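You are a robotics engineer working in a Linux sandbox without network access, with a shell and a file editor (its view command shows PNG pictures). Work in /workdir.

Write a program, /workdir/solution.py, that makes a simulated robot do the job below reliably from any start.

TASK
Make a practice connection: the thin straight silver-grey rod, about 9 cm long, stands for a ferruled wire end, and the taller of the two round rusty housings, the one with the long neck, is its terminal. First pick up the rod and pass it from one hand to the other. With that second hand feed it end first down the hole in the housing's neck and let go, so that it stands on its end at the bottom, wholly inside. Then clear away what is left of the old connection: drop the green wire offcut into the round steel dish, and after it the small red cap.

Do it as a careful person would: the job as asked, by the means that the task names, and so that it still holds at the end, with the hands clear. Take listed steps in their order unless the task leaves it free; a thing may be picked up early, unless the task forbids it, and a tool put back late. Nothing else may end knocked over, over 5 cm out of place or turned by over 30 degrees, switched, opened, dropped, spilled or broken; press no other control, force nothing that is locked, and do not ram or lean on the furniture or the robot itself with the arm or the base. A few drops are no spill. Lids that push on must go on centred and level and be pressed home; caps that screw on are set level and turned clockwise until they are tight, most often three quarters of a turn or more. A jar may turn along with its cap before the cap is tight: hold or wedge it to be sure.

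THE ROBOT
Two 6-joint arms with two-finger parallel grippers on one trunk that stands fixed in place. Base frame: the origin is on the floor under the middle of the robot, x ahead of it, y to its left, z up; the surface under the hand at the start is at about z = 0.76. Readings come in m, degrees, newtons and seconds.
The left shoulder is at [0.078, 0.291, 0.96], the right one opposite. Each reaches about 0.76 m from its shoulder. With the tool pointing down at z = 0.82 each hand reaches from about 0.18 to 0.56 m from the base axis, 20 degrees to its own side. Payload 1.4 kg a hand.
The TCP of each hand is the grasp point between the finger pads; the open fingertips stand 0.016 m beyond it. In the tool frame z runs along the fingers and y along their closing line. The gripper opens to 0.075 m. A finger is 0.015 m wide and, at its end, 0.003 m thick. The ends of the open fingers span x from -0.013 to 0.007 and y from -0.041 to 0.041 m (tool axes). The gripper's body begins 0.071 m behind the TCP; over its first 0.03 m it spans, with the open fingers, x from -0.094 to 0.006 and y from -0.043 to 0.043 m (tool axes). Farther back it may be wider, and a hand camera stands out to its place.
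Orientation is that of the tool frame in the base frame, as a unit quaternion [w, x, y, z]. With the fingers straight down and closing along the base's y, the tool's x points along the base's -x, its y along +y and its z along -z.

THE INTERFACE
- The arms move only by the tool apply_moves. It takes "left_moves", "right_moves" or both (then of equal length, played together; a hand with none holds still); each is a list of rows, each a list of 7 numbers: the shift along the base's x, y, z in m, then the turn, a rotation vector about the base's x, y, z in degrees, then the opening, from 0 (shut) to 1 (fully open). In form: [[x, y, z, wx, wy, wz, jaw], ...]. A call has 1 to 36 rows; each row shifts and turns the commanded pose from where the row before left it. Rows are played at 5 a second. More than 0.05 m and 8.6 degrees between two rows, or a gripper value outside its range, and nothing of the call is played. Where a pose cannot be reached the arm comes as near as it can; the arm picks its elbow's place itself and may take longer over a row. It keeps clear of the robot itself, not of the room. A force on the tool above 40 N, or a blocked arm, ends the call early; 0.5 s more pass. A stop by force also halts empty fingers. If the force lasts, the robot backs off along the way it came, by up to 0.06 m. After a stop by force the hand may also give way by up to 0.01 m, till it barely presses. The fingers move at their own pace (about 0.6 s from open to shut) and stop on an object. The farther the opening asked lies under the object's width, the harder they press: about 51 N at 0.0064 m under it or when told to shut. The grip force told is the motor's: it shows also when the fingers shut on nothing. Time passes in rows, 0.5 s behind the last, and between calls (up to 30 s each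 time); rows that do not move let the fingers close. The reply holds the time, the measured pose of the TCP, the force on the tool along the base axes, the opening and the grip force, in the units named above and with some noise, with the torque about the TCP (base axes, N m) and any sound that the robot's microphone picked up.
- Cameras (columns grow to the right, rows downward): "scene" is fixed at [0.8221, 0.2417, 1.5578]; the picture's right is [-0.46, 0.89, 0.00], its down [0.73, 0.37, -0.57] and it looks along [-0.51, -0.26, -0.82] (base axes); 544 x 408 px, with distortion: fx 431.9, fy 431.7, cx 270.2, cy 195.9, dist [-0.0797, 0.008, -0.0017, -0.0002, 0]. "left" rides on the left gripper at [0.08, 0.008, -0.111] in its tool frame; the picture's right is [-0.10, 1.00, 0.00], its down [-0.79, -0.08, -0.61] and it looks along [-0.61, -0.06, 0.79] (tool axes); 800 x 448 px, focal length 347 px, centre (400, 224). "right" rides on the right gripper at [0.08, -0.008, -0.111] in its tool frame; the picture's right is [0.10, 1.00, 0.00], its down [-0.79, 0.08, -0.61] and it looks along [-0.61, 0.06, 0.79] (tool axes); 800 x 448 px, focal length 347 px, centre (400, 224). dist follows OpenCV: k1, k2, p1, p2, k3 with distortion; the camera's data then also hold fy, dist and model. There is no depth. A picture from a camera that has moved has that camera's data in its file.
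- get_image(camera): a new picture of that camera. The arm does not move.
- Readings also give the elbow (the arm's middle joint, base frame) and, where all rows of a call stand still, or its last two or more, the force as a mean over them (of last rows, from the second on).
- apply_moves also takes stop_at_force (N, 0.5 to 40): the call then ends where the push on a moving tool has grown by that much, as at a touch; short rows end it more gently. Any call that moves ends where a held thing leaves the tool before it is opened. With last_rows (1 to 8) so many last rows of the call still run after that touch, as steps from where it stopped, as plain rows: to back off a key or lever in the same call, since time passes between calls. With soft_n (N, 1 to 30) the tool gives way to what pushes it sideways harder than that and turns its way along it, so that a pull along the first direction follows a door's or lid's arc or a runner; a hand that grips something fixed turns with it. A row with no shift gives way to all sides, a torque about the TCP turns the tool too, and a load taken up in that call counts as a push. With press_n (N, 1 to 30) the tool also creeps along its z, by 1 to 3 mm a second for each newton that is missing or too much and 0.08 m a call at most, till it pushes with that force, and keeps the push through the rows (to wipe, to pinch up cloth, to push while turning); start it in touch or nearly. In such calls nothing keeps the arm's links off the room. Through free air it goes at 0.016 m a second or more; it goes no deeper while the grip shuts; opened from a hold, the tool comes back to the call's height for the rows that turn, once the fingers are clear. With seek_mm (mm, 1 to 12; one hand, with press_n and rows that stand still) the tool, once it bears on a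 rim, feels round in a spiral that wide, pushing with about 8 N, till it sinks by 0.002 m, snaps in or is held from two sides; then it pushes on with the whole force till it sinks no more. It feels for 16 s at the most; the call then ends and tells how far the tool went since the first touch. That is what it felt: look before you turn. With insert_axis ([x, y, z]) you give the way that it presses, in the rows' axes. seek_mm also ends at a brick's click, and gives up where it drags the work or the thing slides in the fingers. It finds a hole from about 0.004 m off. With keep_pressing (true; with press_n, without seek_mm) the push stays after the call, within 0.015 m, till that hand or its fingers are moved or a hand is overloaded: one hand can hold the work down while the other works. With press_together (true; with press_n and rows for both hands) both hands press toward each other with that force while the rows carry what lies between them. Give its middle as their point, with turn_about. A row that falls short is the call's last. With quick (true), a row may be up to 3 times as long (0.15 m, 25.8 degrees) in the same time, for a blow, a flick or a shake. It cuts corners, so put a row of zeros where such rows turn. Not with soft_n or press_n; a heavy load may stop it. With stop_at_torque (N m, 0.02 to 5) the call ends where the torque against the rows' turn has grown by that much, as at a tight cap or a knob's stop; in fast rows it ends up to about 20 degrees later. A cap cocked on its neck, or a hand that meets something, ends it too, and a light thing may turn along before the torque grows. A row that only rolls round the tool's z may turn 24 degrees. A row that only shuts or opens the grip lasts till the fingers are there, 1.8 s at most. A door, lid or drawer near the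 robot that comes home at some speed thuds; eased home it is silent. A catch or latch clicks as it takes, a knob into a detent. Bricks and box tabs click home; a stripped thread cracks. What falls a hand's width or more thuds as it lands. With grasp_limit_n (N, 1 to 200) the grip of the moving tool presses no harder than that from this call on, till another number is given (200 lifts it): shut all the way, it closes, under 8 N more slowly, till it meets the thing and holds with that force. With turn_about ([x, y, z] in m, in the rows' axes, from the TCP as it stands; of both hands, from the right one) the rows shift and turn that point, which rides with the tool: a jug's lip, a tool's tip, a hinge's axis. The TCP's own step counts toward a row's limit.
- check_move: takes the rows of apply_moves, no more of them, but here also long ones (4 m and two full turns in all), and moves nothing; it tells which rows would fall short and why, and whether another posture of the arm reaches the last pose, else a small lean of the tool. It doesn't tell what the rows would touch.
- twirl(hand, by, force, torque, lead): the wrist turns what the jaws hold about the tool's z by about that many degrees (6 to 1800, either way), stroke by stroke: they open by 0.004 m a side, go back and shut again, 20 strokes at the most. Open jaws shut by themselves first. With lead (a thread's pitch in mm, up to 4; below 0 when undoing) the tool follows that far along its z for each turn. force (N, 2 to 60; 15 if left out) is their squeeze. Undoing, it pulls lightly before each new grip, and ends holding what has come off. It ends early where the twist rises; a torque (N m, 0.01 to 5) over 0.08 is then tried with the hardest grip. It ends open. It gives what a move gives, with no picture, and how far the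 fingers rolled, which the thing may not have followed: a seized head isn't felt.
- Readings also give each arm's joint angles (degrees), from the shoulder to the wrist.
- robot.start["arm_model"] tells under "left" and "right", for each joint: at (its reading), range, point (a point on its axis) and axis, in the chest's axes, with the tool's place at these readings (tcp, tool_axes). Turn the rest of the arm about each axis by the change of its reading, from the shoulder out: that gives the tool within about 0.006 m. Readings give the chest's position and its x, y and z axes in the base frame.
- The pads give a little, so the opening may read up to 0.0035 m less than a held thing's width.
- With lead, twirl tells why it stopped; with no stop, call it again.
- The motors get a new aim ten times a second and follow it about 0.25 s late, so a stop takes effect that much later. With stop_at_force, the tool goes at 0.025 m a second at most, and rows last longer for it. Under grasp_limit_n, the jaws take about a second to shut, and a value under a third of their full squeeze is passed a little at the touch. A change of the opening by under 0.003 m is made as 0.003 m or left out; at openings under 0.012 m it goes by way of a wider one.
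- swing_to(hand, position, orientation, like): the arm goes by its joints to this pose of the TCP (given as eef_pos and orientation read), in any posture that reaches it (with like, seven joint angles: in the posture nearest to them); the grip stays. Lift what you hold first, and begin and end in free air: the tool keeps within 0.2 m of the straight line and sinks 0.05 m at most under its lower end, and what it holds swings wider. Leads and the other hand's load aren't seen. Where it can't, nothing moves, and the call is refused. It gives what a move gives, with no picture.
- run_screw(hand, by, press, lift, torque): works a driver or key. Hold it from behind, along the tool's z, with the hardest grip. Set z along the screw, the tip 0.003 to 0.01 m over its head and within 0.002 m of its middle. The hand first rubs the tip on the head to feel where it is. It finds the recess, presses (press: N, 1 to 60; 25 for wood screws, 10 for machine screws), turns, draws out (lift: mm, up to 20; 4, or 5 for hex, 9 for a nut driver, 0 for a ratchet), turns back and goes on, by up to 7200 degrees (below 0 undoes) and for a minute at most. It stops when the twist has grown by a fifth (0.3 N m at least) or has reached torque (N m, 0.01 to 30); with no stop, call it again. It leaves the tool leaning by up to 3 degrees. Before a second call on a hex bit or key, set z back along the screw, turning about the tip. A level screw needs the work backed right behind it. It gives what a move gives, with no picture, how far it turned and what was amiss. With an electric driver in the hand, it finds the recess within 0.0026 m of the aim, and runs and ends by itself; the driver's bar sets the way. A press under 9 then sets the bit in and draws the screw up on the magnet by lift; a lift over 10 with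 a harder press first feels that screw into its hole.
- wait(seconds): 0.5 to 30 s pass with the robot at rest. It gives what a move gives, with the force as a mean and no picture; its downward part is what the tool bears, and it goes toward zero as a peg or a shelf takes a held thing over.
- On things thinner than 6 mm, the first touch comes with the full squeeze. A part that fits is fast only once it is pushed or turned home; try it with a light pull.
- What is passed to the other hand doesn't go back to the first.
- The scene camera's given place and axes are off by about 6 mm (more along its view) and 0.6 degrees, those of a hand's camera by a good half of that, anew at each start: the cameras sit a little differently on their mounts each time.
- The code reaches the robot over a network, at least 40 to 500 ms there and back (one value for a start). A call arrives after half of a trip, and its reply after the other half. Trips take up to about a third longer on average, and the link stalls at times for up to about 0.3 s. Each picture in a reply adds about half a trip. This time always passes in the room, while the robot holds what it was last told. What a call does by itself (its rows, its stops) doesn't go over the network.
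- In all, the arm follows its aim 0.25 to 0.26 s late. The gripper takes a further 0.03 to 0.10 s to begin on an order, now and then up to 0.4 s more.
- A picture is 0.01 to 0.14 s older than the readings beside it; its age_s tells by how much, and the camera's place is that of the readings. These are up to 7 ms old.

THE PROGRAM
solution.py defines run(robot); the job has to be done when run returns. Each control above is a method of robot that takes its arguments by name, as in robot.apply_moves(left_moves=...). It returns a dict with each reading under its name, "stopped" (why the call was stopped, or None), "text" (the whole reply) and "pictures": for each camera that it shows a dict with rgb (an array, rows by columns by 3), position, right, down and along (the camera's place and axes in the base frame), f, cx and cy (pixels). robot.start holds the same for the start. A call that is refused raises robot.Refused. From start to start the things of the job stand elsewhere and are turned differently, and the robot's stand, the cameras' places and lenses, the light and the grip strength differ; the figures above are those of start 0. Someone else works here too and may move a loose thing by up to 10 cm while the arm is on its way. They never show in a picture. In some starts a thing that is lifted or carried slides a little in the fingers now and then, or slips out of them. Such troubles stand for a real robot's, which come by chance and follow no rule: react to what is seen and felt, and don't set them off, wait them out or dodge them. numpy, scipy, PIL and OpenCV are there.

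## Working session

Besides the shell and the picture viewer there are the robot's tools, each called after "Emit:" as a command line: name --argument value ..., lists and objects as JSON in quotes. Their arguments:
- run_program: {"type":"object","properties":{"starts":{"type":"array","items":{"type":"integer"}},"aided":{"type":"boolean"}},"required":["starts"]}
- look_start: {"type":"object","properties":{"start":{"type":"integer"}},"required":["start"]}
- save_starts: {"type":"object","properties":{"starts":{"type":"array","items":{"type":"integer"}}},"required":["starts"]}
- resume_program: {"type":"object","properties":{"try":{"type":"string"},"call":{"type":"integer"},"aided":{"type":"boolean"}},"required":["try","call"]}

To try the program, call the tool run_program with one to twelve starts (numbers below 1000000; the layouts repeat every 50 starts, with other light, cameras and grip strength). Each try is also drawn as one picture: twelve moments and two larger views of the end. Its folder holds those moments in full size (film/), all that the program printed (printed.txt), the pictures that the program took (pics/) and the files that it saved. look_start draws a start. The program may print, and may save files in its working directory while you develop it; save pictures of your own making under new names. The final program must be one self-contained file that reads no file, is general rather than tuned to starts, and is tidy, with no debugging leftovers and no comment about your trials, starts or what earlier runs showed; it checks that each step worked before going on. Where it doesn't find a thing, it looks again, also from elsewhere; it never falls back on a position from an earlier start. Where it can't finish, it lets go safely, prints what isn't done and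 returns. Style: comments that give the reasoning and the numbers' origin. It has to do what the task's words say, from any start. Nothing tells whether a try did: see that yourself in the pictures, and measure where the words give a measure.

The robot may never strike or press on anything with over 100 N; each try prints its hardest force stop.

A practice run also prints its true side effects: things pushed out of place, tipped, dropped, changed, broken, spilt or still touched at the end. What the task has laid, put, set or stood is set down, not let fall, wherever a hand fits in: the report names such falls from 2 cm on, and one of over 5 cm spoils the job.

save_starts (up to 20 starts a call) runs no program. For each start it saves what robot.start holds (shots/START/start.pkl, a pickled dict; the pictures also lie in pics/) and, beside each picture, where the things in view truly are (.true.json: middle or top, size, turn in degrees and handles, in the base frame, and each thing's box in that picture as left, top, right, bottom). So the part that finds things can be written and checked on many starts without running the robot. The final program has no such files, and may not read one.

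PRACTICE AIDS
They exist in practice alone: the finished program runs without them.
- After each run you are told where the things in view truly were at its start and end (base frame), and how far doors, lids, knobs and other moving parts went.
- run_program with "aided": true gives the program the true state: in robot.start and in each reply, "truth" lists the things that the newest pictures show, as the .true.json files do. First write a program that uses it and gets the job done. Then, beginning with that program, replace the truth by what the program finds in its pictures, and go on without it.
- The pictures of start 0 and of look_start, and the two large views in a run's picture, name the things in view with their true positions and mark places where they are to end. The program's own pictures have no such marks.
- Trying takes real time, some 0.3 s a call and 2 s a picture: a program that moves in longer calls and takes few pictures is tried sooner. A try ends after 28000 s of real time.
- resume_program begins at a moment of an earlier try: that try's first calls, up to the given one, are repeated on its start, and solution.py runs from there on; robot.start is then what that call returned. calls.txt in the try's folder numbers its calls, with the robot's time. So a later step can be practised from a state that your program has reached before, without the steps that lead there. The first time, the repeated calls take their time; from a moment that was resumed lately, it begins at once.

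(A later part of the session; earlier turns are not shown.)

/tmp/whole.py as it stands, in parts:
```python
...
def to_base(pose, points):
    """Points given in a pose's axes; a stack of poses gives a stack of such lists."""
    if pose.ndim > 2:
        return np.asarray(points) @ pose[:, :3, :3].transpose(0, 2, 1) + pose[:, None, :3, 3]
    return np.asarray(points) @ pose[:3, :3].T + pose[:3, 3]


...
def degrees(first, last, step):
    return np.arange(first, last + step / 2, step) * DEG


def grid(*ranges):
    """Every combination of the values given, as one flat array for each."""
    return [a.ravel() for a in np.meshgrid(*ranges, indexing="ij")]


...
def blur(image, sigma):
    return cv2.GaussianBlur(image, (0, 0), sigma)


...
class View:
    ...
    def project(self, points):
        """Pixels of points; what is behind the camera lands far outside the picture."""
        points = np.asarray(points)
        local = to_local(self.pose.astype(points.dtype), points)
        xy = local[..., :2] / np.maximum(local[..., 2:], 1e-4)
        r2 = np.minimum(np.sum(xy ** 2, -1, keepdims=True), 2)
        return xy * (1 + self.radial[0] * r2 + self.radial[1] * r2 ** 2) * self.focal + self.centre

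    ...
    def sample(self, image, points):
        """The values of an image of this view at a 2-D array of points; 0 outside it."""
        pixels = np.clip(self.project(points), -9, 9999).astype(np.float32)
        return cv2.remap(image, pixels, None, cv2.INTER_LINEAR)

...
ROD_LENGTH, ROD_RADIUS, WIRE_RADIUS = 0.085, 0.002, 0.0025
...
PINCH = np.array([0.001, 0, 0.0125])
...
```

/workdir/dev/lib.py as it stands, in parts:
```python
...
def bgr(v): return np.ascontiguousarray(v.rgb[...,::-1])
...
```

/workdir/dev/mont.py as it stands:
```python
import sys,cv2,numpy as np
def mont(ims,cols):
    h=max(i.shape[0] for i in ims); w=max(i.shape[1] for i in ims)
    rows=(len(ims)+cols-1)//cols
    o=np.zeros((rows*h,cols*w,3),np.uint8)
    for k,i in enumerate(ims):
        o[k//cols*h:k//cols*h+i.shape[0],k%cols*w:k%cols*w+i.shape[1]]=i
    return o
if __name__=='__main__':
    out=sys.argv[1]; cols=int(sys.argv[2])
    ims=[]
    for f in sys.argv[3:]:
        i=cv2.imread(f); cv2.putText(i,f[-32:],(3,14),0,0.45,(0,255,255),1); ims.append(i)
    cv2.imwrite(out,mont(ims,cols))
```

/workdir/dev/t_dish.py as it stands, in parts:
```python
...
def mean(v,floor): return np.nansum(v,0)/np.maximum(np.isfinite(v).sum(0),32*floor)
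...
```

```bash
cd /workdir; ls; wc -l dev/parts/*.py; cat dev/build.sh
```

```text
__pycache__
dev
pics
runs
shots
solution.py
start0
view
  201 dev/parts/10_base.py
  317 dev/parts/20_survey.py
  312 dev/parts/30_find.py
  182 dev/parts/40_rig.py
  110 dev/parts/50_room.py
  344 dev/parts/60_plan.py
  372 dev/parts/70_job.py
 1838 total
#!/bin/bash
# build.sh [experiment.py] : dev build with recorder; "final" : clean build
cd /workdir
if [ "$1" = final ]; then cat dev/parts/*.py > solution.py; else cat dev/parts/*.py $1 dev/rec.py > solution.py; fi
python3 -m py_compile solution.py && wc -l solution.py
```

```bash
cd /workdir; cat dev/parts/30_find.py
```

```text
# ---------------------------------------------------------------- finding things

# Sizes of the parts, measured in rectified pictures of them.
ROD_LENGTH, ROD_RADIUS, WIRE_RADIUS = 0.085, 0.002, 0.0025
CAP_RADIUS, CAP_HEIGHT, NUT_HEIGHT = 0.016, 0.016, 0.008
DISH_RADIUS, DISH_RIM_Z, DISH_FLOOR_Z = 0.074, 0.802, 0.774
HOLE_RADIUS, NECK_RADIUS, FLANGE_RADIUS, MOUTH_Z = 0.0195, 0.032, 0.069, 0.878
# Where things are looked for: as far as either hand gets.
WORK_AREA = (0.22, 0.76, -0.48, 0.48)
# Where the pads meet a thin thing that is picked off the bench (tool axes).
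PINCH = np.array([0.001, 0, 0.0125])
# The middle of a fingertip's end as its own camera sees it, for an open hand (tool axes).
FINGERTIPS = np.array([[0.0065, -0.039, 0.014], [0.0065, 0.039, 0.014]])


def find_fingertips(views):
    """Pixels of both tips in pictures of one open hand, or None.

    The fingers keep their place in the picture and stay dark, while everything behind
    them is light in one picture or another.
    """
    light = np.max([cv2.cvtColor(view.rgb, cv2.COLOR_RGB2GRAY) for view in views], axis=0)
    tips, zoom, half = [], 4, 24
    for u, v in np.round(views[0].project(to_base(views[0].tool, FINGERTIPS))).astype(int):
        window = cv2.resize(light[v - half:v + half, u - half:u + half], None, fx=zoom, fy=zoom,
                            interpolation=cv2.INTER_CUBIC)
        dark, behind = np.percentile(window, [3, 60])
        _, labels, stats, _ = cv2.connectedComponentsWithStats(
            (window < (dark + behind) / 2).astype(np.uint8))
        if behind < dark + 40 or len(stats) < 2:
            return None
        rows, columns = np.nonzero(labels == 1 + stats[1:, cv2.CC_STAT_AREA].argmax())
        end = rows < rows.min() + 3 * zoom
        if rows.min() == 0 or np.ptp(columns[end]) > 12 * zoom:
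            return None
        tip = (np.array([columns[end].mean(), rows.min()]) + 0.5) / zoom - 0.5
        tips.append(tip + (u - half, v - half))
    return np.array(tips)


def ring(image, patch, radius):
    """For each of 32 directions, the image as it is that far from each cell."""
    return np.array([cv2.warpAffine(image, np.column_stack([np.eye(2), way * radius / patch.step]),
                                    image.shape[::-1], borderValue=np.nan)
                     for way in turn(np.outer(np.arange(32) * np.pi / 16, UP))[:, :2, 0]])


def rises(image, patch, inner, outer, contrast):
    """For each direction and cell, from -1 to 1: whether the image rises from inner to outer."""
    return np.tanh((ring(image, patch, outer) - ring(image, patch, inner)) / contrast)


def share_of(votes, quorum=1.0):
    """The mean vote; directions that are not seen count against it only under the quorum."""
    return np.nansum(votes, 0) / np.maximum(np.isfinite(votes).sum(0), quorum * len(votes))


def rectified(view, patch):
    """Brightness, redness and blueness on a patch; not a number where it is out of view."""
    values = view.sample(view.colours(0.5), patch.points)
    values[~view.shows(patch.points)] = np.nan
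    return cv2.split(values)


def best_place(score, patch, least):
    peak = peak_of(score)
    return None if peak is None or score.max() < least else patch.place(peak)


def find_mouth(views, box=WORK_AREA):
    """The tall housing's mouth: a dark disc in a light bush, in a ring of rust.

    The short housing looks alike, but at this height its views do not agree.
    """
    patch = Patch(box, MOUTH_Z, 0.0015)
    scores = []
    for view in views:
        light, red, blue = rectified(view, patch)
        hole = rises(light, patch, HOLE_RADIUS - 0.002, HOLE_RADIUS + 0.002, 0.5)
        rust = rises(red - blue, patch, HOLE_RADIUS + 0.002, NECK_RADIUS - 0.004, 0.15)
        scores.append(np.maximum(0.75 * share_of(hole) + 0.25 * share_of(rust), 0) ** 2)
    # A view scores the share of the ring that it shows: ask for most of it, or that in three views.
    return best_place(np.sqrt(np.sum(scores, axis=0)), patch, 0.72 if len(views) == 1 else 1.3)


def find_dish(views, box=WORK_AREA):
    """The middle of the dish's rim: grey steel inside it, warm bench outside."""
    patch = Patch(box, DISH_RIM_Z, 0.002)
    scores = []
    for view in views:
        light, red, blue = rectified(view, patch)
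        # What is as dark as the fingers tells nothing. From close by only half of the rim may show.
        warmth = np.where(light > -1.3, red - blue, np.nan)
        rim = rises(warmth, patch, DISH_RADIUS - 0.004, DISH_RADIUS + 0.004, 0.1)
        body = rises(warmth, patch, DISH_RADIUS / 2, DISH_RADIUS + 0.015, 0.1)
        scores.append(np.maximum(share_of(np.minimum(rim, body), 0.55), 0) ** 2)
    return best_place(np.sqrt(np.sum(scores, axis=0)), patch, 0.65 if len(views) == 1 else 1.2)


def without_specks(image):
    return cv2.morphologyEx(image, cv2.MORPH_OPEN, np.ones((3, 3)))


def blobs(mask, patch):
    """The connected parts of a mask, largest first, each as its points in the room."""
    _, labels, stats, _ = cv2.connectedComponentsWithStats(mask.astype(np.uint8))
    order = 1 + np.argsort(-stats[1:, cv2.CC_STAT_AREA])
    return [patch.points[labels == label].astype(float) for label in order[:8]]


def find_nuts(view, dish):
    """The nuts that lie in the dish, by their dark holes."""
    patch = Patch(around(dish, 0.065), DISH_FLOOR_Z + NUT_HEIGHT, 0.001)
    holes = share_of(rises(rectified(view, patch)[0], patch, 0.002, 0.0065, 0.5))
    return np.array([points.mean(0) for points in blobs(holes > 0.7, patch)]).reshape(-1, 3)


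def find_cap(view, box=WORK_AREA, floor=BENCH_Z, least=0.022):
    """The cap's middle, as a list of one point. It is as red as rust, but not short of blue."""
    # Its wall is in shade, so most of what shows of it is the upper half.
    patch = Patch(box, floor + 0.75 * CAP_HEIGHT, 0.001)
    _, red, blue = rectified(view, patch)
    crimson = (red + blue > 0.42) & (red > 0.25) & (blue > -0.12)
    for points in blobs(without_specks(crimson.astype(np.uint8)), patch):
        # The outline is centred on its middle, whatever shines or is dark inside (in mm).
        outline = cv2.moments(cv2.convexHull((1000 * points[:, :2]).astype(np.float32)))
        area = outline["m00"]
        if least < np.sqrt(4 * area / np.pi) / 1000 < 3.4 * CAP_RADIUS and len(points) > 0.4 * area:
            return np.array([[outline["m10"] / area / 1000, outline["m01"] / area / 1000,
                              floor + CAP_HEIGHT / 2]])
    return None


def find_wire(view, box=WORK_AREA, floor=BENCH_Z, least=0.06):
    """Points along the wire, the one thin thing that has more green than both red and blue."""
    patch = Patch(box, floor + WIRE_RADIUS, 0.001)
    light, red, blue = rectified(view, patch)
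    green = np.nan_to_num(-red - np.maximum(blue, 0)) * (light > -2.2)
    rise = cv2.morphologyEx(blur(green, 1.0), cv2.MORPH_TOPHAT, np.ones((17, 17)))
    # From afar the wire is two pixels wide and its colour is diluted.
    for contrast in (0.1, 0.18, 0.3):
        for points in blobs((rise > contrast) & (green > contrast / 4), patch):
            spread = points - points.mean(0)
            along = spread @ np.linalg.svd(spread, full_matrices=False)[2][0]
            # It spans 8 cm, unless partly hidden, and is 2 to 10 mm wide in the picture.
            span = np.ptp(along)
            if least < span < 0.105 and 2 < len(points) / (1000 * span) < 10:
                return np.array([points[abs(along - s) < 0.003].mean(0)
                                 for s in np.linspace(along.min(), along.max(), 17)])
    return None


def steel_ridge(colours, gap):
    """How far each cell stands out as steel from the bench, gap rows to both its sides.

    Steel is greyer than the bench, and lighter or darker as the light falls on it.
    """
    seen = cv2.erode(np.isfinite(colours[..., 0]).astype(np.uint8), np.ones((2 * gap + 1, 5)))
    colours = cv2.blur(np.nan_to_num(colours), (5, 1))
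    light, red, blue = cv2.split(colours)
    grey = blue - red - 2 * np.maximum(-red - np.maximum(blue, 0), 0)
    ridge = 2 * grey + 0.06
    # In the shade of a thing it is still grey, and hardly darker than what is beside it.
    shaded = ridge * (light > -0.7)
    for side in (-gap, gap):
        grey_beside, light_beside = np.roll(grey, side, 0), np.roll(light, side, 0)
        shaded = np.min([shaded, light - light_beside + 0.3, 2 * (grey - grey_beside - 0.1)], 0)
        ridge = np.minimum(ridge, grey - grey_beside + 0.4 * abs(light - light_beside))
        # Rust and yellow paint are far warmer than the bench, and the fingers darker.
        ridge *= (grey_beside > -0.45) & (grey_beside < 0.24) & (light_beside > -1.2)
    # An edge, such as the dish's rim, has unlike things on its two sides.
    unlike = abs(np.roll(colours, gap, 0) - np.roll(colours, -gap, 0)) @ np.float32([0.4, 1, 1])
    return np.maximum(ridge * (unlike < 0.3), shaded) * seen


def own_hand(view):
    """1 where a hand's camera sees its own fingers or body, whose edges shine like steel."""
    mask = np.zeros(view.rgb.shape[:2], np.uint8)
    if view.gap is not None:
        # The corners of a finger's end and of its root, and of the body's face (tool axes).
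        finger = np.hstack([grid((0.008, -0.005), (0, 0.004), [0.016]),
                            grid((0.008, -0.094), (0, 0.027), [-0.06])]).T + [0, view.gap / 2, 0]
        body = np.column_stack(grid([0.008], (-0.07, 0.07), (-0.058, -0.1)))
        for corners in (finger, finger * [1, -1, 1], body):
            pixels = view.project(to_base(view.tool, corners)).round().astype(np.int32)
            cv2.fillConvexPoly(mask, cv2.convexHull(pixels), 1)
    return mask


def find_rod(view, box=WORK_AREA, floor=BENCH_Z, least=0.078):
    """Points along the rod as it lies: a straight steel line that is at least so long."""
    patch = Patch(box, floor + ROD_RADIUS, 0.002 if box[1] - box[0] > 0.3 else 0.001)
    colours = np.dstack(rectified(view, patch))
    colours[view.sample(own_hand(view), patch.points) > 0] = np.nan
    gap, cells = round(0.006 / patch.step), round(least / patch.step)

    def strip(middle, angle, half_length, half_width):
        """The ridge round a line through a cell, which runs along the middle row."""
        way = np.array([np.cos(angle), np.sin(angle)])
        across = np.array([-way[1], way[0]])
        corner = middle - half_length * way - half_width * across
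        values = cv2.warpAffine(colours, np.column_stack([way, across, corner])[::-1],
                                (2 * half_length + 1, 2 * half_width + 1),
                                flags=cv2.INTER_LINEAR | cv2.WARP_INVERSE_MAP,
                                borderValue=(np.nan,) * 3)
        return steel_ridge(values, gap), way, across

    # First the best line in each direction, by the share of its length that is a ridge.
    centre = np.array(colours.shape[:2]) / 2
    reach = int(np.linalg.norm(centre))
    lines = []
    for angle in degrees(0, 177, 3):
        ridge, way, across = strip(centre, angle, reach, reach)
        share = cv2.blur(np.clip(ridge / 0.12, -0.3, 1) + 0.1 * np.clip(ridge, 0, 0.4), (cells, 1))
        row, column = np.unravel_index(share.argmax(), share.shape)
        lines.append((share.max(), angle, centre + (column - reach) * way + (row - reach) * across))
    # Then the ends of the best of them; one that is longer than the rod is something else.
    half = round(0.1 / patch.step)
    offsets = np.arange(-half, half + 1)
    for share, angle, middle in sorted(lines, key=lambda line: -line[0])[:12]:
        if share < 0.8:
            break
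        for _ in range(3):
            ridge, way, across = strip(middle, angle, half, 2 * gap)
            ridge = np.maximum(ridge[gap + 1:3 * gap], 0)
            strength = cv2.blur(ridge, (1, 3))[gap // 2:gap + gap // 2].max(0)
            # The rod is the stretch that gathers the most beyond 40 % of its usual strength.
            usual = np.median(strength[abs(offsets) < cells / 2])
            gathered = np.cumsum(np.minimum(strength, 0.8 * usual) - 0.4 * usual)
            first, last = gathered[:half - 2].argmin(), half + 2 + gathered[half + 2:].argmax()
            weights = np.maximum(ridge[:, first + 1:last] - 0.3 * usual, 0)
            drift = np.arange(1 - gap, gap) @ weights / (weights.sum(0) + 1e-9)
            slope, shift = np.polyfit(offsets[first + 1:last], drift, 1,
                                      w=np.sqrt(weights.sum(0)) + 1e-4)
            ends = np.array([middle + s * way + (shift + slope * s) * across
                             for s in offsets[[first, last]] + 0.5])
            middle, angle = ends.mean(0), angle + np.arctan(slope)
        if least < np.linalg.norm(ends[1] - ends[0]) * patch.step < ROD_LENGTH + 0.01:
            return np.linspace(*patch.place(ends), 17)
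    return None


def find_held_rod(view, before, tool, tool_before, expected):
    """Points along the rod that another hand holds, in that hand's axes.

    In the picture before, that hand stood a little aside. So whatever is behind it, the rod
    shows as two thin lines of change, in the plane between the pads and starting from them.
    """
    now, then = (blur(v.rgb.astype(np.float32), 0.6) for v in (view, before))
    # The camera may creep by a pixel between the two.
    change = abs(now - np.clip(now, cv2.erode(then, None), cv2.dilate(then, None)))
    way = expected[-1] - expected[0]
    angle, offset = grid(np.arctan2(way[0], way[2]) + degrees(-45, 45, 1),
                         np.linspace(-0.01, 0.01, 21))
    ways = np.column_stack([np.sin(angle), 0 * angle, np.cos(angle)])[:, None]
    across = np.cross([0, 1, 0], ways)
    lengths = np.arange(0.012, ROD_LENGTH + 0.01, 0.001)
    lines = PINCH + offset[:, None, None] * across + lengths[:, None] * ways

    def ridges(pose):
        left, *middle, right = (view.sample(change.sum(-1), to_base(pose, lines + side * across))
                                for side in (-0.005, -0.0015, 0, 0.0015, 0.005))
        return np.sqrt(np.maximum(np.mean(middle, 0) - np.maximum(left, right), 0))

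    ridge, ridge_before = ridges(tool), ridges(tool_before)
    # A finger's edge may sweep a thin line too, but only one.
    best = (ridge.sum(1) ** 2 * ridge_before.sum(1)).argmax()
    # The rod ends where the lines fade. Under 2.5, two grey levels a colour, it is mere grain.
    strength = (ridge[best] + ridge_before[best]) / 2
    faded = np.clip(np.percentile(strength, 85) / 2, 2.5, 4.5)
    gathered = np.cumsum(np.where(strength > faded, 1, -0.5))
    last = gathered.argmax()
    tip = lines[best, last]
    in_view = view.shows(to_base(tool, [[tip + 0.006 * ways[best, 0]]])).all()
    if gathered[last] < 10 or lengths[last] > ROD_LENGTH or not in_view:
        return None
    return np.linspace(tip - ROD_LENGTH * ways[best, 0], tip, 17)


def steel_in_bore(view, mouth):
    """How far something as thin as the rod stands out in the bore, in log brightness.

    The bore's wall is olive and its bottom black, so steel shows best in blue light.
    """
    patch = Patch(around(mouth, 0.03), MOUTH_Z, 0.0005)
    blue = np.log(blur(view.sample(view.rgb[..., 2].astype(np.float32), patch.points), 1.2) + 10)
    wider_than_rod = cv2.getStructuringElement(cv2.MORPH_ELLIPSE, (15, 15))
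    rise = cv2.morphologyEx(blue, cv2.MORPH_TOPHAT, wider_than_rod)
    return rise[np.linalg.norm(patch.points - mouth, axis=-1) < HOLE_RADIUS - 0.002].max()


def find_clutter(views):
    """Upright pillars (x, y, top) that cover whatever stands on the bench.

    Space is free where two pictures see the bench's colours through it.
    """
    patch = Patch((0.33, *BENCH[1:]), BENCH_Z, 0.004)
    masks = []
    for view in views:
        light, red, blue = cv2.split(view.colours(1.2))
        bench = (light > -0.9) & (red > -0.14) & (red < 0.16) & (blue > -0.35) & (blue - red < 0.2)
        masks.append(cv2.erode(bench.astype(np.uint8), np.ones((5, 5))))
    solid, top = np.ones(patch.points.shape[:2], bool), np.zeros(patch.points.shape[:2], np.float32)
    for height in np.arange(0.004, 0.2, 0.006):
        points = patch.points + np.float32([0, 0, height])
        solid &= sum(view.sample(mask, points) for view, mask in zip(views, masks)) < 2
        top[solid] = height
    # Specks and low patches are dirt or shade.
    top = cv2.dilate(without_specks(top), None)[1::3, 1::3]
    return (patch.points[1::3, 1::3] + top[..., None] * UP)[top > 0.012]
```

```bash
cd /workdir; cat dev/parts/70_job.py
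```

```text
# ---------------------------------------------------------------- the job

NOTHING = np.zeros((0, 4))


def nearest_on(points, spot):
    """The point nearest to a spot on the line through a thing's points."""
    line = np.vstack([points, *np.linspace(points[:-1], points[1:], 12)])
    return line[np.linalg.norm(line - spot, axis=1).argmin()]


class Job:
    def __init__(self, robot):
        self.rig = Rig(robot)
        self.room = self.plan = None
        # The hand that the rod has been passed to; from then on the other must not have it.
        self.second = None
        # Whether the rod has been seen to go down the bore.
        self.entered = False
        self.scraps = np.zeros((0, 3))

    # ---- small motions and looks

    def travel(self, hand, goal):
        rig, other = self.rig, other_hand(hand)
        path = self.plan.route(hand, goal)
        if path is not None:
            return rig.follow(hand, path)
        # The other arm makes room for the next try.
        path = self.plan.route(other, rig.parking(other))
        if path is None:
            self.rise(max(HANDS, key=lambda hand: rig.tool(hand)[2, 3]))
        else:
            rig.follow(other, path)
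        raise Setback(f"the {hand} hand found no free way")

    def park(self, hand):
        if np.linalg.norm((self.rig.parking(hand) - self.rig.tool(hand))[:3, 3]) > 0.02:
            self.travel(hand, self.rig.parking(hand))

    def rise(self, hand, height=HOVER):
        self.rig.line(hand, shifted(self.rig.tool(hand), height * UP), step=0.008)

    def holder(self):
        return next((hand for hand in HANDS if len(self.plan.load[hand])), None)

    def grips(self, hand):
        """Whether shut jaws have something between them."""
        return self.rig.gap(hand) > 0.0008

    def release(self, hand, opening):
        self.plan.load[hand] = NOTHING
        self.rig.grip(hand, opening)

    def views_of(self, hand, target, sight_cost=from_above, nearest=0.21, like=None):
        """Pictures of a place, from one side after another for as long as they are asked for."""
        like, tried = self.rig.tool(hand) if like is None else like, []
        for _ in range(6):
            pose = self.plan.vantage(hand, target, sight_cost, nearest, like, tried)
            path = self.plan.route(hand, pose)
            if path is not None:
                tried.append(to_base(pose, CAMERA))
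                self.rig.follow(hand, path)
                yield self.rig.look(hand)
            if len(tried) == 3:
                return

    def views_of_bench(self):
        for hand in HANDS:
            self.park(hand)
        yield self.rig.look("scene")
        for hand in HANDS:
            for pose in self.rig.tour(hand):
                self.travel(hand, pose)
                yield self.rig.look(hand)
            self.park(hand)

    def locate(self, kind):
        """The points of a thing that lies anywhere on the bench, or None."""
        for view in self.views_of_bench():
            self.room.refresh(view)
            points = kind.find(view)
            if points is not None:
                return points
        return None

    def inspect(self, hand, pose):
        """Bring the rod to a pose and measure how it lies in the fingers, with the other camera."""
        rig, rod = self.rig, self.plan.load[hand][:, :3]
        aside = pose[:3, :3] @ np.cross([0, 0.022, 0], unit(rod[-1] - rod[0]))
        # To the side that takes it up, or else toward the shoulder, where it is sure to reach.
        aside = shifted(pose, aside * np.sign(aside @ [-0.5, 0, 1]))
        self.travel(hand, aside)
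        rig.grip(other_hand(hand), MAX_OPENING)
        for before in self.views_of(other_hand(hand), to_base(pose, rod[12]),
                                    lambda sights: 8 * (1 - abs(sights @ pose[:3, 1]))):
            start = rig.tool(hand)
            rig.line(hand, pose, step=0.008)
            back = np.linalg.inv(rig.tool(hand)) @ start
            rig.look(hand)
            view = rig.look(other_hand(hand))
            seen = find_held_rod(view, before, rig.tool(hand), rig.tool(hand) @ back, rod)
            if seen is not None:
                self.plan.load[hand] = as_balls(seen, ROD_RADIUS)
                return view
            rig.line(hand, aside, step=0.008)
        raise Setback(f"the rod is not to be seen in the {hand} hand")

    # ---- picking up and putting down

    def pick(self, kind, points, hands, grip_cost):
        """Take a thing seen at these points with one of the hands, which come with a cost each."""
        rig, plan = self.rig, self.plan
        if points is None:
            raise Setback(f"the {kind.name} is not to be seen")

        def best_grasp(points, hands):
            if kind is CAP:
                self.room.cap = None
            grasp = min((plan.grasp(hand, kind, points, grip_cost) for hand in hands),
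                        key=lambda grasp: grasp.cost + hands[grasp.hand])
            if not np.isfinite(grasp.cost):
                raise Setback(f"the {kind.name} lies where it cannot be taken")
            return grasp

        grasp = best_grasp(points, hands)
        hand, place = grasp.hand, points.mean(0)
        self.park(other_hand(hand))
        rig.grip(hand, MAX_OPENING)
        for view in self.views_of(hand, place, like=grasp.pose):
            points = kind.find(view, around(place, 0.08))
            if points is not None:
                break
        else:
            raise Setback(f"the {kind.name} is no longer where it was seen")
        grasp = best_grasp(points, {hand: 0})
        rig.grip(hand, grasp.opening)
        self.travel(hand, shifted(grasp.pose, HOVER * UP))
        # A last look from close by, where the fingers may hide a part of it.
        spot = nearest_on(points, to_base(grasp.pose, PINCH))
        seen = kind.find(rig.look(hand), around(place, 0.08), least=kind.least_seen)
        shift = None if seen is None else nearest_on(seen, spot) - spot
        if shift is None or np.linalg.norm(shift) > 0.006:
            raise Setback(f"the {kind.name} has been moved")
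        pose = shifted(grasp.pose, shift)
        rig.line(hand, shifted(pose, 0.009 * UP), step=0.008)
        rig.settle(hand, shifted(pose, 0.009 * UP), tolerance=0.002, tries=2)
        rig.line(hand, shifted(pose, -kind.press * UP), step=0.003)
        rig.settle(hand, shifted(pose, -kind.press * UP), tolerance=kind.press + 0.0018, tries=2)
        rig.grip(hand, 0, kind.force)
        plan.load[hand] = as_balls(longer_end_last(grasp.load), min(kind.radius, CAP_HEIGHT / 2))
        self.rise(hand)
        if not self.grips(hand):
            raise Setback(f"the {kind.name} did not come up with the hand")
        return hand

    def lower(self, hand, places, rolls, avoid=()):
        """Bring the load over the best of the places; return how to let go of it there."""
        opening = self.rig.gap(hand) + 0.014
        cost, pose = self.plan.lowering(hand, places, rolls, opening, avoid)
        if not np.isfinite(cost):
            raise Setback(f"the {hand} hand finds no place to let go")
        self.travel(hand, shifted(pose, HOVER * UP))
        return pose, opening

    def let_go(self, hand, pose, opening):
        self.rig.line(hand, pose, step=0.006)
        self.rig.settle(hand, pose, tolerance=0.002, tries=1)
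        self.release(hand, opening)
        self.rise(hand)

    def set_down(self, hand):
        """Put the load on open bench, across the arm's line: so it can be taken by either end."""
        side = self.rig.arms[hand].side
        places = np.column_stack(grid(np.arange(0.36, 0.49, 0.03),
                                      side * np.arange(-0.1, 0.36, 0.04), [BENCH_Z + 0.002]))
        self.park(other_hand(hand))
        places = places[np.argsort(-self.room.distance(places))[:8]]
        self.let_go(hand, *self.lower(hand, places, np.radians([-90, -70, 70, 90])))

    # ---- the steps

    def prepare(self):
        self.rig.calibrate()
        self.room = Room(self.rig.survey.views[len(HANDS):])
        self.plan = Planner(self.rig, self.room)

    def hand_over(self, giver):
        rig, plan, taker = self.rig, self.plan, other_hand(giver)
        wanted = min((rod_in_second_hand(angle) for angle in degrees(30, 55, 5)),
                     key=lambda rod: plan.insertion(taker, rod)[0])
        self.park(taker)
        cost, pose = plan.meeting(giver, wanted)
        if not np.isfinite(cost):
            self.set_down(giver)
            raise Setback("the rod sat badly for passing")
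        self.inspect(giver, pose)
        cost, pose = plan.taking(taker, wanted)
        if not np.isfinite(cost):
            raise Setback("the rod has shifted in the fingers")
        # The pads come along the rod from beyond its end.
        ready = shifted(pose, 0.035 * pose[:3, :3] @ unit(wanted[0] - wanted[-1]))
        rig.grip(taker, TAKING_OPENING)
        self.travel(taker, ready)
        rig.look(taker)
        rig.line(taker, pose, step=0.006)
        rig.settle(taker, pose)
        rig.grip(taker, 0, ROD.force)
        if not self.grips(taker):
            self.release(taker, TAKING_OPENING)
            rig.line(taker, ready)
            raise Setback("the second hand missed the rod")
        self.second = taker
        rod = to_local(rig.tool(taker), to_base(rig.tool(giver), plan.load[giver][::-1, :3]))
        plan.load[taker] = as_balls(rod * [1, 0, 1], ROD_RADIUS)
        self.release(giver, TAKING_OPENING)
        tool = rig.tool(giver)
        rig.line(giver, shifted(tool, -0.05 * tool[:3, 2]), step=0.008)
        self.park(giver)

    def feed(self, hand):
        rig, plan, room = self.rig, self.plan, self.room
        self.entered = False

        def poses():
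            cost, above, deep = plan.insertion(hand, plan.load[hand][:, :3])
            if not np.isfinite(cost):
                self.set_down(hand)
                raise Setback("the rod sat badly for feeding")
            return above, deep

        known = room.mouth
        if not room.sees_mouth(self.inspect(hand, poses()[0])):
            for view in self.views_of(other_hand(hand), known, nearest=0.28):
                if room.sees_mouth(view):
                    break
        if np.linalg.norm(room.mouth - known) > 0.01:
            raise Setback("the housing has been moved")
        above, deep = poses()
        self.park(other_hand(hand))
        rig.line(hand, above)
        rig.settle(hand, above, tolerance=0.003, tries=2)
        try:
            # From half way down, the hand's own camera sees the whole mouth with the rod in it.
            path = straight_path(above, deep, 0.006)
            rig.follow(hand, path[:len(path) // 2])
            view, known = rig.look(hand), room.mouth
            # Lit from above, the rod is at least twice as bright as the bore.
            if not (room.sees_mouth(view) and steel_in_bore(view, room.mouth) > 0.7):
                raise Setback("the rod is not seen to enter the hole")
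            self.entered = True
            deep = shifted(deep, room.mouth - known)
            rig.line(hand, shifted(deep, 0.012 * UP), step=0.006)
            rig.settle(hand, shifted(deep, 0.012 * UP), tolerance=0.002, tries=2)
            rig.line(hand, deep, step=0.003)
            self.release(hand, RELEASE_OPENING)
        finally:
            rig.line(hand, above, step=0.008)

    def rod_shows_in_bore(self):
        """Look down the hole from several sides, for the rod hides under the nearer wall."""
        room = self.room
        for hand in sorted(HANDS, key=lambda hand: hand != self.second):
            self.park(other_hand(hand))
            self.rig.grip(hand, MAX_OPENING)
            for view in self.views_of(hand, room.mouth, down_the_bore, nearest=0.18):
                # Down there it is dim, so half as bright again as the wall has to do.
                if room.sees_mouth(view) and steel_in_bore(view, room.mouth) > 0.45:
                    return True
        return False

    def connect(self):
        if self.holder() is None and not self.entered:
            points = self.locate(ROD)
            # It may have slipped out right over the hole.
            if points is None and self.second and self.rod_shows_in_bore():
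                return
            if self.second:
                self.pick(ROD, points, {self.second: 0}, cost_for_feeding)
            else:
                self.pick(ROD, points, dict.fromkeys(HANDS, 0), cost_for_passing)
        if self.second is None:
            self.hand_over(self.holder())
        if self.holder() is not None:
            self.feed(self.second)
        if not self.rod_shows_in_bore():
            if self.locate(ROD) is not None:
                self.entered = False
                raise Setback("the rod lies outside the housing")
            print("The rod went down the hole and is nowhere outside, but does not show inside.")

    def in_dish(self, kind, hand):
        self.park(other_hand(hand))
        self.rig.grip(hand, MAX_OPENING)
        for view in self.views_of(hand, self.room.dish, nearest=0.25):
            self.room.sees_dish(view)
            points = kind.find(view, around(self.room.dish, 0.09), DISH_FLOOR_Z, kind.least_seen)
            if points is not None:
                self.scraps = points
                return np.linalg.norm((points - self.room.dish)[:, :2], axis=1).max() < DISH_RADIUS
        return False

    def clear_away(self, kind):
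        room, hand = self.room, self.holder()
        if hand is None:
            points = self.locate(kind)
            hands = {hand: self.plan.access(hand, room.dish) for hand in HANDS}
            # It may have slipped out right over the dish, where it is hard to see from afar.
            if points is None or np.linalg.norm((points.mean(0) - room.dish)[:2]) < DISH_RADIUS:
                if self.in_dish(kind, min(hands, key=hands.get)):
                    return
            hand = self.pick(kind, points, hands, cost_for_carrying)
        for view in self.views_of(hand, room.dish, nearest=0.25):
            if room.sees_dish(view):
                break
        else:
            raise Setback("the dish is no longer where it was seen")
        known = room.dish
        x, y = grid(np.arange(-0.03, 0.031, 0.01), np.arange(-0.03, 0.031, 0.01))
        places = np.column_stack([x + known[0], y + known[1], 0 * x + DISH_FLOOR_Z + 0.01])
        contents = np.vstack([find_nuts(view, known), self.scraps])
        pose, opening = self.lower(hand, places, degrees(-120, 120, 15), contents)
        if not room.sees_dish(self.rig.look(hand)):
            room.sees_dish(self.rig.look("scene"))
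        if np.linalg.norm(room.dish - known) > 0.01:
            raise Setback("the dish has been moved")
        self.let_go(hand, pose, opening)
        if not self.in_dish(kind, hand):
            raise Setback(f"the {kind.name} is not in the dish")

    def withdraw(self):
        """Put down what is still held, and get both hands clear."""
        if self.holder() is not None:
            self.set_down(self.holder())
        for hand in HANDS:
            self.park(hand)

    def recover(self):
        """Let things come to rest, see what the hands still hold, and lift them off the bench."""
        self.rig.rest(1.5)
        for hand in HANDS if self.plan else ():
            if not self.grips(hand):
                self.plan.load[hand] = NOTHING
            if lowest(self.rig.tool(hand), self.plan.balls(hand)) < BENCH_Z + 0.025:
                self.rise(hand)

    def persist(self, step, tries=12):
        """Whether a step got done; each takes up from the state that the last try left."""
        for _ in range(tries):
            try:
                self.recover()
                step()
                return True
            except (Setback, self.rig.robot.Refused) as trouble:
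                print(f"Setback: {trouble}.")
        return False


def run(robot):
    job = Job(robot)
    steps = {"finding the housing and the dish": job.prepare,
             "passing the rod and standing it in the housing": job.connect,
             "dropping the green wire into the dish": lambda: job.clear_away(WIRE),
             "dropping the red cap into the dish": lambda: job.clear_away(CAP)}
    to_do = list(steps)
    while to_do and job.persist(steps[to_do[0]]):
        to_do.pop(0)
    if job.plan is not None and not job.persist(job.withdraw):
        to_do.append("getting the hands empty and clear")
    print("Not done: " + "; ".join(to_do) + "." if to_do else "Done.")
```

```bash
cd /workdir; cat dev/t_held2.py dev/mk_held.py dev/t_bore.py dev/inject.py; ls /tmp/held.pkl; nproc
```

```text
from lib import *
def V_(d): v=View.__new__(View); v.__dict__.update(d); return v
H=[(a,b,c,V_(v),V_(w),*rest) for a,b,c,v,w,*rest in pickle.load(open('/tmp/held.pkl','rb'))]
def swing(e,a):
    return PINCH+(e-PINCH)@turn([0,a,0]).T
if __name__=='__main__':
  for a in (0,-25,25):
    bad=[]; E=[]
    for r,k,c,v,w,t,tb,e in H:
        f=find_held_rod(v,w,t,tb,swing(e,a*DEG))
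        if f is None: bad.append(f'{r}:{k}{c} None'); continue
        d=(f[-1]-e[-1])[[0,2]]*1e3
        if np.linalg.norm(d)>7: bad.append(f'{r}:{k}{c} {d.round()}')
        else: E.append(d)
    print(a,len(E),np.std(E,0),bad)
from lib import *
import re
out=[]
for r in sorted(glob.glob('/workdir/runs/01[0-9]_*')):
    if not os.path.exists(r+'/trace.txt'): continue
    L=open(r+'/trace.txt').read().split('\n'); D=load(r.split('/')[-1]); V=D['V']
    num=lambda s:np.array([float(a) for a in s.split()])/1e3
    ev=[(int(m[1]),m[2],num(m[3]),num(m[4])) for l in L for m in [re.match(r'\[(\d+) .*\] (pick: rod|hand_over|inspect).* root \[(.*?)\] tip \[(.*?)\]',l)] if m]
    for k,v in enumerate(V):
        if v.tag.startswith('inspect') and V[k-1].tag.startswith('inspect') and V[k-2].tag.startswith('views_of'):
            h=other_hand(v.camera); e=[x for x in ev if x[0]<v.call and x[1]!='inspect'][-1]
            tool=V[k-1].tool; back=np.linalg.inv(V[k-1].tools[h])@V[k-2].tools[h]
            for w in (v,V[k-2]): w.bare=None; w.png=None; w.reading=None
            out.append((r[-13:],k,e[1][0],v,V[k-2],tool,tool@back,np.linspace(e[2],e[3],17)))
pickle.dump([(a,b,c,v.__dict__,w.__dict__,*rest) for a,b,c,v,w,*rest in out],open('/tmp/held.pkl','wb')); print(len(out))
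from lib import *
tiles=[]; null=[]
for run in [os.path.basename(r.rstrip('/')) for r in sys.argv[1:]]:
    D=load(run); s=int(run.split('start')[1]); m0=np.array([*truths(s)['housing']['centre'][:2],MOUTH_Z])
    for i,v in enumerate(D['V'][:33]):
        if v.camera=='scene' or i<2: continue
        m=find_mouth([v],around(m0,.05))
        if m is None: continue
        ang=np.degrees(np.arccos(unit(v.pose[:3,3]-m)[2])); c=steel_in_bore(v,m)
        if 'rod_shows' in v.tag:
            im=v.sample(v.rgb,Patch(around(m,0.024),MOUTH_Z,0.0003).points)[::-1,::-1,::-1]; im=np.ascontiguousarray((255*(im/255.)**0.5).astype(np.uint8))
            cv2.putText(im,f'{s} {ang:.0f} {c:.2f}',(2,12),0,.45,(255,0,0),1); tiles.append(im); print(s,i,round(ang),round(float(c),2),end=" | ")
        elif v.tag.startswith('feed'): print('half',round(float(c),2),end=' | ')
        elif ang<55: null.append((round(ang),round(float(c),2)))
print(sorted(null))
while len(tiles)%8: tiles.append(0*tiles[0])
cv2.imwrite('/workdir/view/v.png',np.vstack([np.hstack(tiles[i:i+8]) for i in range(0,len(tiles),8)]))


# ======== dev only: imitate slips by opening the jaws part way through a move
import traceback as _tb
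JOBS = []; _jinit = Job.__init__
def _ji(self, robot):
    self_seed = int(abs(robot.start['left_eef_pos'][0] * 1e4 + robot.start['right_eef_pos'][1] * 1e8)); self.rng = np.random.default_rng(self_seed + SEED)
    self.budget = {k: self.rng.integers(*v) for k, v in STAGES.items()}; _jinit(self, robot); JOBS.append(self)
Job.__init__ = _ji
SEED = 0
STAGES = dict(giver=(3, 40), second=(1, 50), wire=(3, 40), cap=(3, 40))
_play0 = Rig._play
def _play(self, hand, poses, **options):
    job = JOBS[0] if JOBS else None
    if job is None or job.plan is None or options or not len(job.plan.load[hand]): return _play0(self, hand, poses, **options)
    names = [f.name for f in _tb.extract_stack()]
    stage = ('second' if job.second else 'giver') if 'connect' in names else 'wire' if len(job.plan.load[hand]) > 1 else 'cap'
    left = job.budget.get(stage)
    if left is None: return _play0(self, hand, poses)
    if left >= len(poses):
        job.budget[stage] -= len(poses); return _play0(self, hand, poses)
    del job.budget[stage]
    if left: _play0(self, hand, poses[:left])
    at = to_base(self.tool(hand), job.plan.load[hand][:, :3].mean(0))
    self.opening[hand] = self.gap(hand) + 0.02; _play0(self, hand, [self.commanded[hand]] * 3)
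    self.opening[hand] = 0; _play0(self, hand, [self.commanded[hand]])
    self._find_command(hand)
    raise Setback(f"INJECTED slip of {stage} at {at.round(3)}")
Rig._play = _play
/tmp/held.pkl
2
```

```bash
cd /workdir/dev; cat lib.py; time python3 t_held2.py
```

```text
import glob,sys,pickle,os
src=''.join(open(f).read() for f in sorted(glob.glob('/workdir/dev/parts/*.py')))
open('/tmp/whole.py','w').write(src)
exec(compile(src,'/tmp/whole.py','exec'))
np.set_printoptions(linewidth=200,suppress=True,precision=3)
def quat(q): return Rotation.from_quat([q[1],q[2],q[3],q[0]]).as_matrix()
from mont import mont
def load(run):
    D=pickle.load(open(f'/workdir/runs/{run}/log.pkl','rb')); V=[]
    arms={h:Arm(h,D['start']) for h in HANDS}
    for d in D['views']:
        v=View.__new__(View); v.__dict__.update(d); v.rgb=cv2.imdecode(d['png'],1); v.reading=None
        if 'rd' in d:
            v.reading=Reading.__new__(Reading); v.reading.__dict__.update(d['rd']); v.reading.arm=arms[v.camera]
        if 'gap' not in d: v.gap=None if v.camera=='scene' else next((c[2] for c in D['calls'][:v.call][::-1] if 'left_opening' in c[2]),D['start'])[v.camera+'_opening']
        if v.bench_colour is None: v.learn_bench_colour()
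        v.bare=v.bare_bench().astype(np.uint8); V.append(v)
    D['V']=V; D['arms']=arms
    return D
def bgr(v): return np.ascontiguousarray(v.rgb[...,::-1])
import json
def truths(s):
    th={}
    for c in ['scene','left','right']:
        for t in json.load(open(f'/workdir/shots/{s%50}/pics/000_{c}.true.json'))['things']:
            for k,n in (('rod','welding'),('wire','green wire'),('dish','parts dish'),('cap','red thread'),('housing','tall bearing')):
                if n in t['name']: th.setdefault(k,t)
    return th
TOURS=['005_start0']+[f'006_start{s}' for s in (1,7,9,13,16,20,25,29)]
find_note=[]
def redo(D,n=14):
    S=Survey(D['arms'])
    for v in D['V'][:n]:
        v.bench_colour=None; S.add(v)
    for h,i in(('left',4),('right',9)):
        if h in D['tips']: S.fingertips[h]=(D['V'][i],FINGERTIPS,D['tips'][h])
    S.calibrate(); return S
def tour(r):
    D=load(r)
    for v,(p,t) in zip(D['V'],pickle.load(open('/workdir/dev/poses.pkl','rb'))[r]): v.pose,v.tool=p,t
    return D
0 121 [1.95  1.438] ['s/014_start21:21p [8. 1.]', 's/014_start31:33p [7. 1.]', '/015_start724:19p [-30. -28.]']
-25 119 [1.943 1.413] ['ns/010_start5:18p [ -2. -70.]', 'ns/010_start5:21p [-18. -70.]', 'ns/011_start5:18p None', 's/014_start21:21p [8. 1.]', 's/014_start31:33p [7. 1.]']
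25 120 [1.95  1.443] ['s/011_start18:18p None', 's/014_start21:21p [8. 1.]', 's/014_start31:33p [7. 1.]', '/015_start724:19p [-28. -52.]']
real	1m24.281s
user	1m6.673s
sys	0m19.717s
```

```bash
cd /workdir/dev; cat > t_held3.py <<'EOF'
from t_held2 import *
out=[]
for r,k,c,view,before,tool,tool_before,expected in H:
    now, then = (blur(v.rgb.astype(np.float32), 0.6) for v in (view, before))
    change = abs(now - np.clip(now, cv2.erode(then, None), cv2.dilate(then, None))).sum(-1)
    way = expected[-1] - expected[0]
    angle, offset = grid(np.arctan2(way[0], way[2]) + degrees(-70, 70, 1), np.linspace(-0.01, 0.01, 21))
    ways = np.column_stack([np.sin(angle), 0 * angle, np.cos(angle)])[:, None]
    across = np.cross([0, 1, 0], ways)
    lengths = np.arange(0.012, ROD_LENGTH + 0.01, 0.001)
    lines = PINCH + offset[:, None, None] * across + lengths[:, None] * ways
    def ridges(pose):
        left, *middle, right = (view.sample(change, to_base(pose, lines + side * across)) for side in (-0.005, -0.0015, 0, 0.0015, 0.005))
        return np.sqrt(np.maximum(np.mean(middle, 0) - np.maximum(left, right), 0)).astype(np.float16)
    def dark(pose,im):
        return view.sample(im.mean(-1),to_base(pose,lines)).astype(np.float16)
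    out.append(dict(r=r,k=k,c=c,angle=angle-np.arctan2(way[0], way[2]),a0=np.arctan2(way[0], way[2]),offset=offset,R=ridges(tool),B=ridges(tool_before),dn=dark(tool,now),db=dark(tool_before,then),e=expected))
pickle.dump(out,open('/tmp/held3.pkl','wb'))
EOF
time python3 t_held3.py; ls -la /tmp/held3.pkl; free -g
cat > v_held.py <<'EOF'
from t_held2 import *
tiles=[]
for name in sys.argv[1:]:
    r0,k0=name.split(':')
    for r,k,c,view,before,tool,tb,e in H:
        if r.endswith(r0) and k==int(k0):
            now, then = (blur(v.rgb.astype(np.float32), 0.6) for v in (view, before))
            change = abs(now - np.clip(now, cv2.erode(then, None), cv2.dilate(then, None))).sum(-1)
            u,v=view.project(to_base(tool,e[8:9]))[0].astype(int)
            u=np.clip(u,130,800-130); v=np.clip(v,130,448-130)
            ims=[bgr(view),bgr(before),cv2.cvtColor((np.sqrt(change)*25).clip(0,255).astype(np.uint8),cv2.COLOR_GRAY2BGR)]
            for p,col in((tool,(0,0,255)),(tb,(255,0,0))):
                for q in view.project(to_base(p,e[[0,-1]])): cv2.circle(ims[2],tuple(q.astype(int)),3,col,1)
            tiles.append(np.hstack([cv2.resize(i[v-130:v+130,u-130:u+130],None,fx=1.5,fy=1.5) for i in ims]))
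cv2.imwrite('/workdir/view/v.png',np.vstack(tiles))
EOF
python3 v_held.py start724:19 010_start5:18 011_start18:18
```

```text
-rw-r--r-- 1 agent agent 249765503 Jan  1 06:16 /tmp/held3.pkl
               total        used        free      shared  buff/cache   available
Mem:               3           0           2           0           0           3
Swap:              0           0           0
real	0m34.898s
user	0m31.076s
sys	0m4.071s
```

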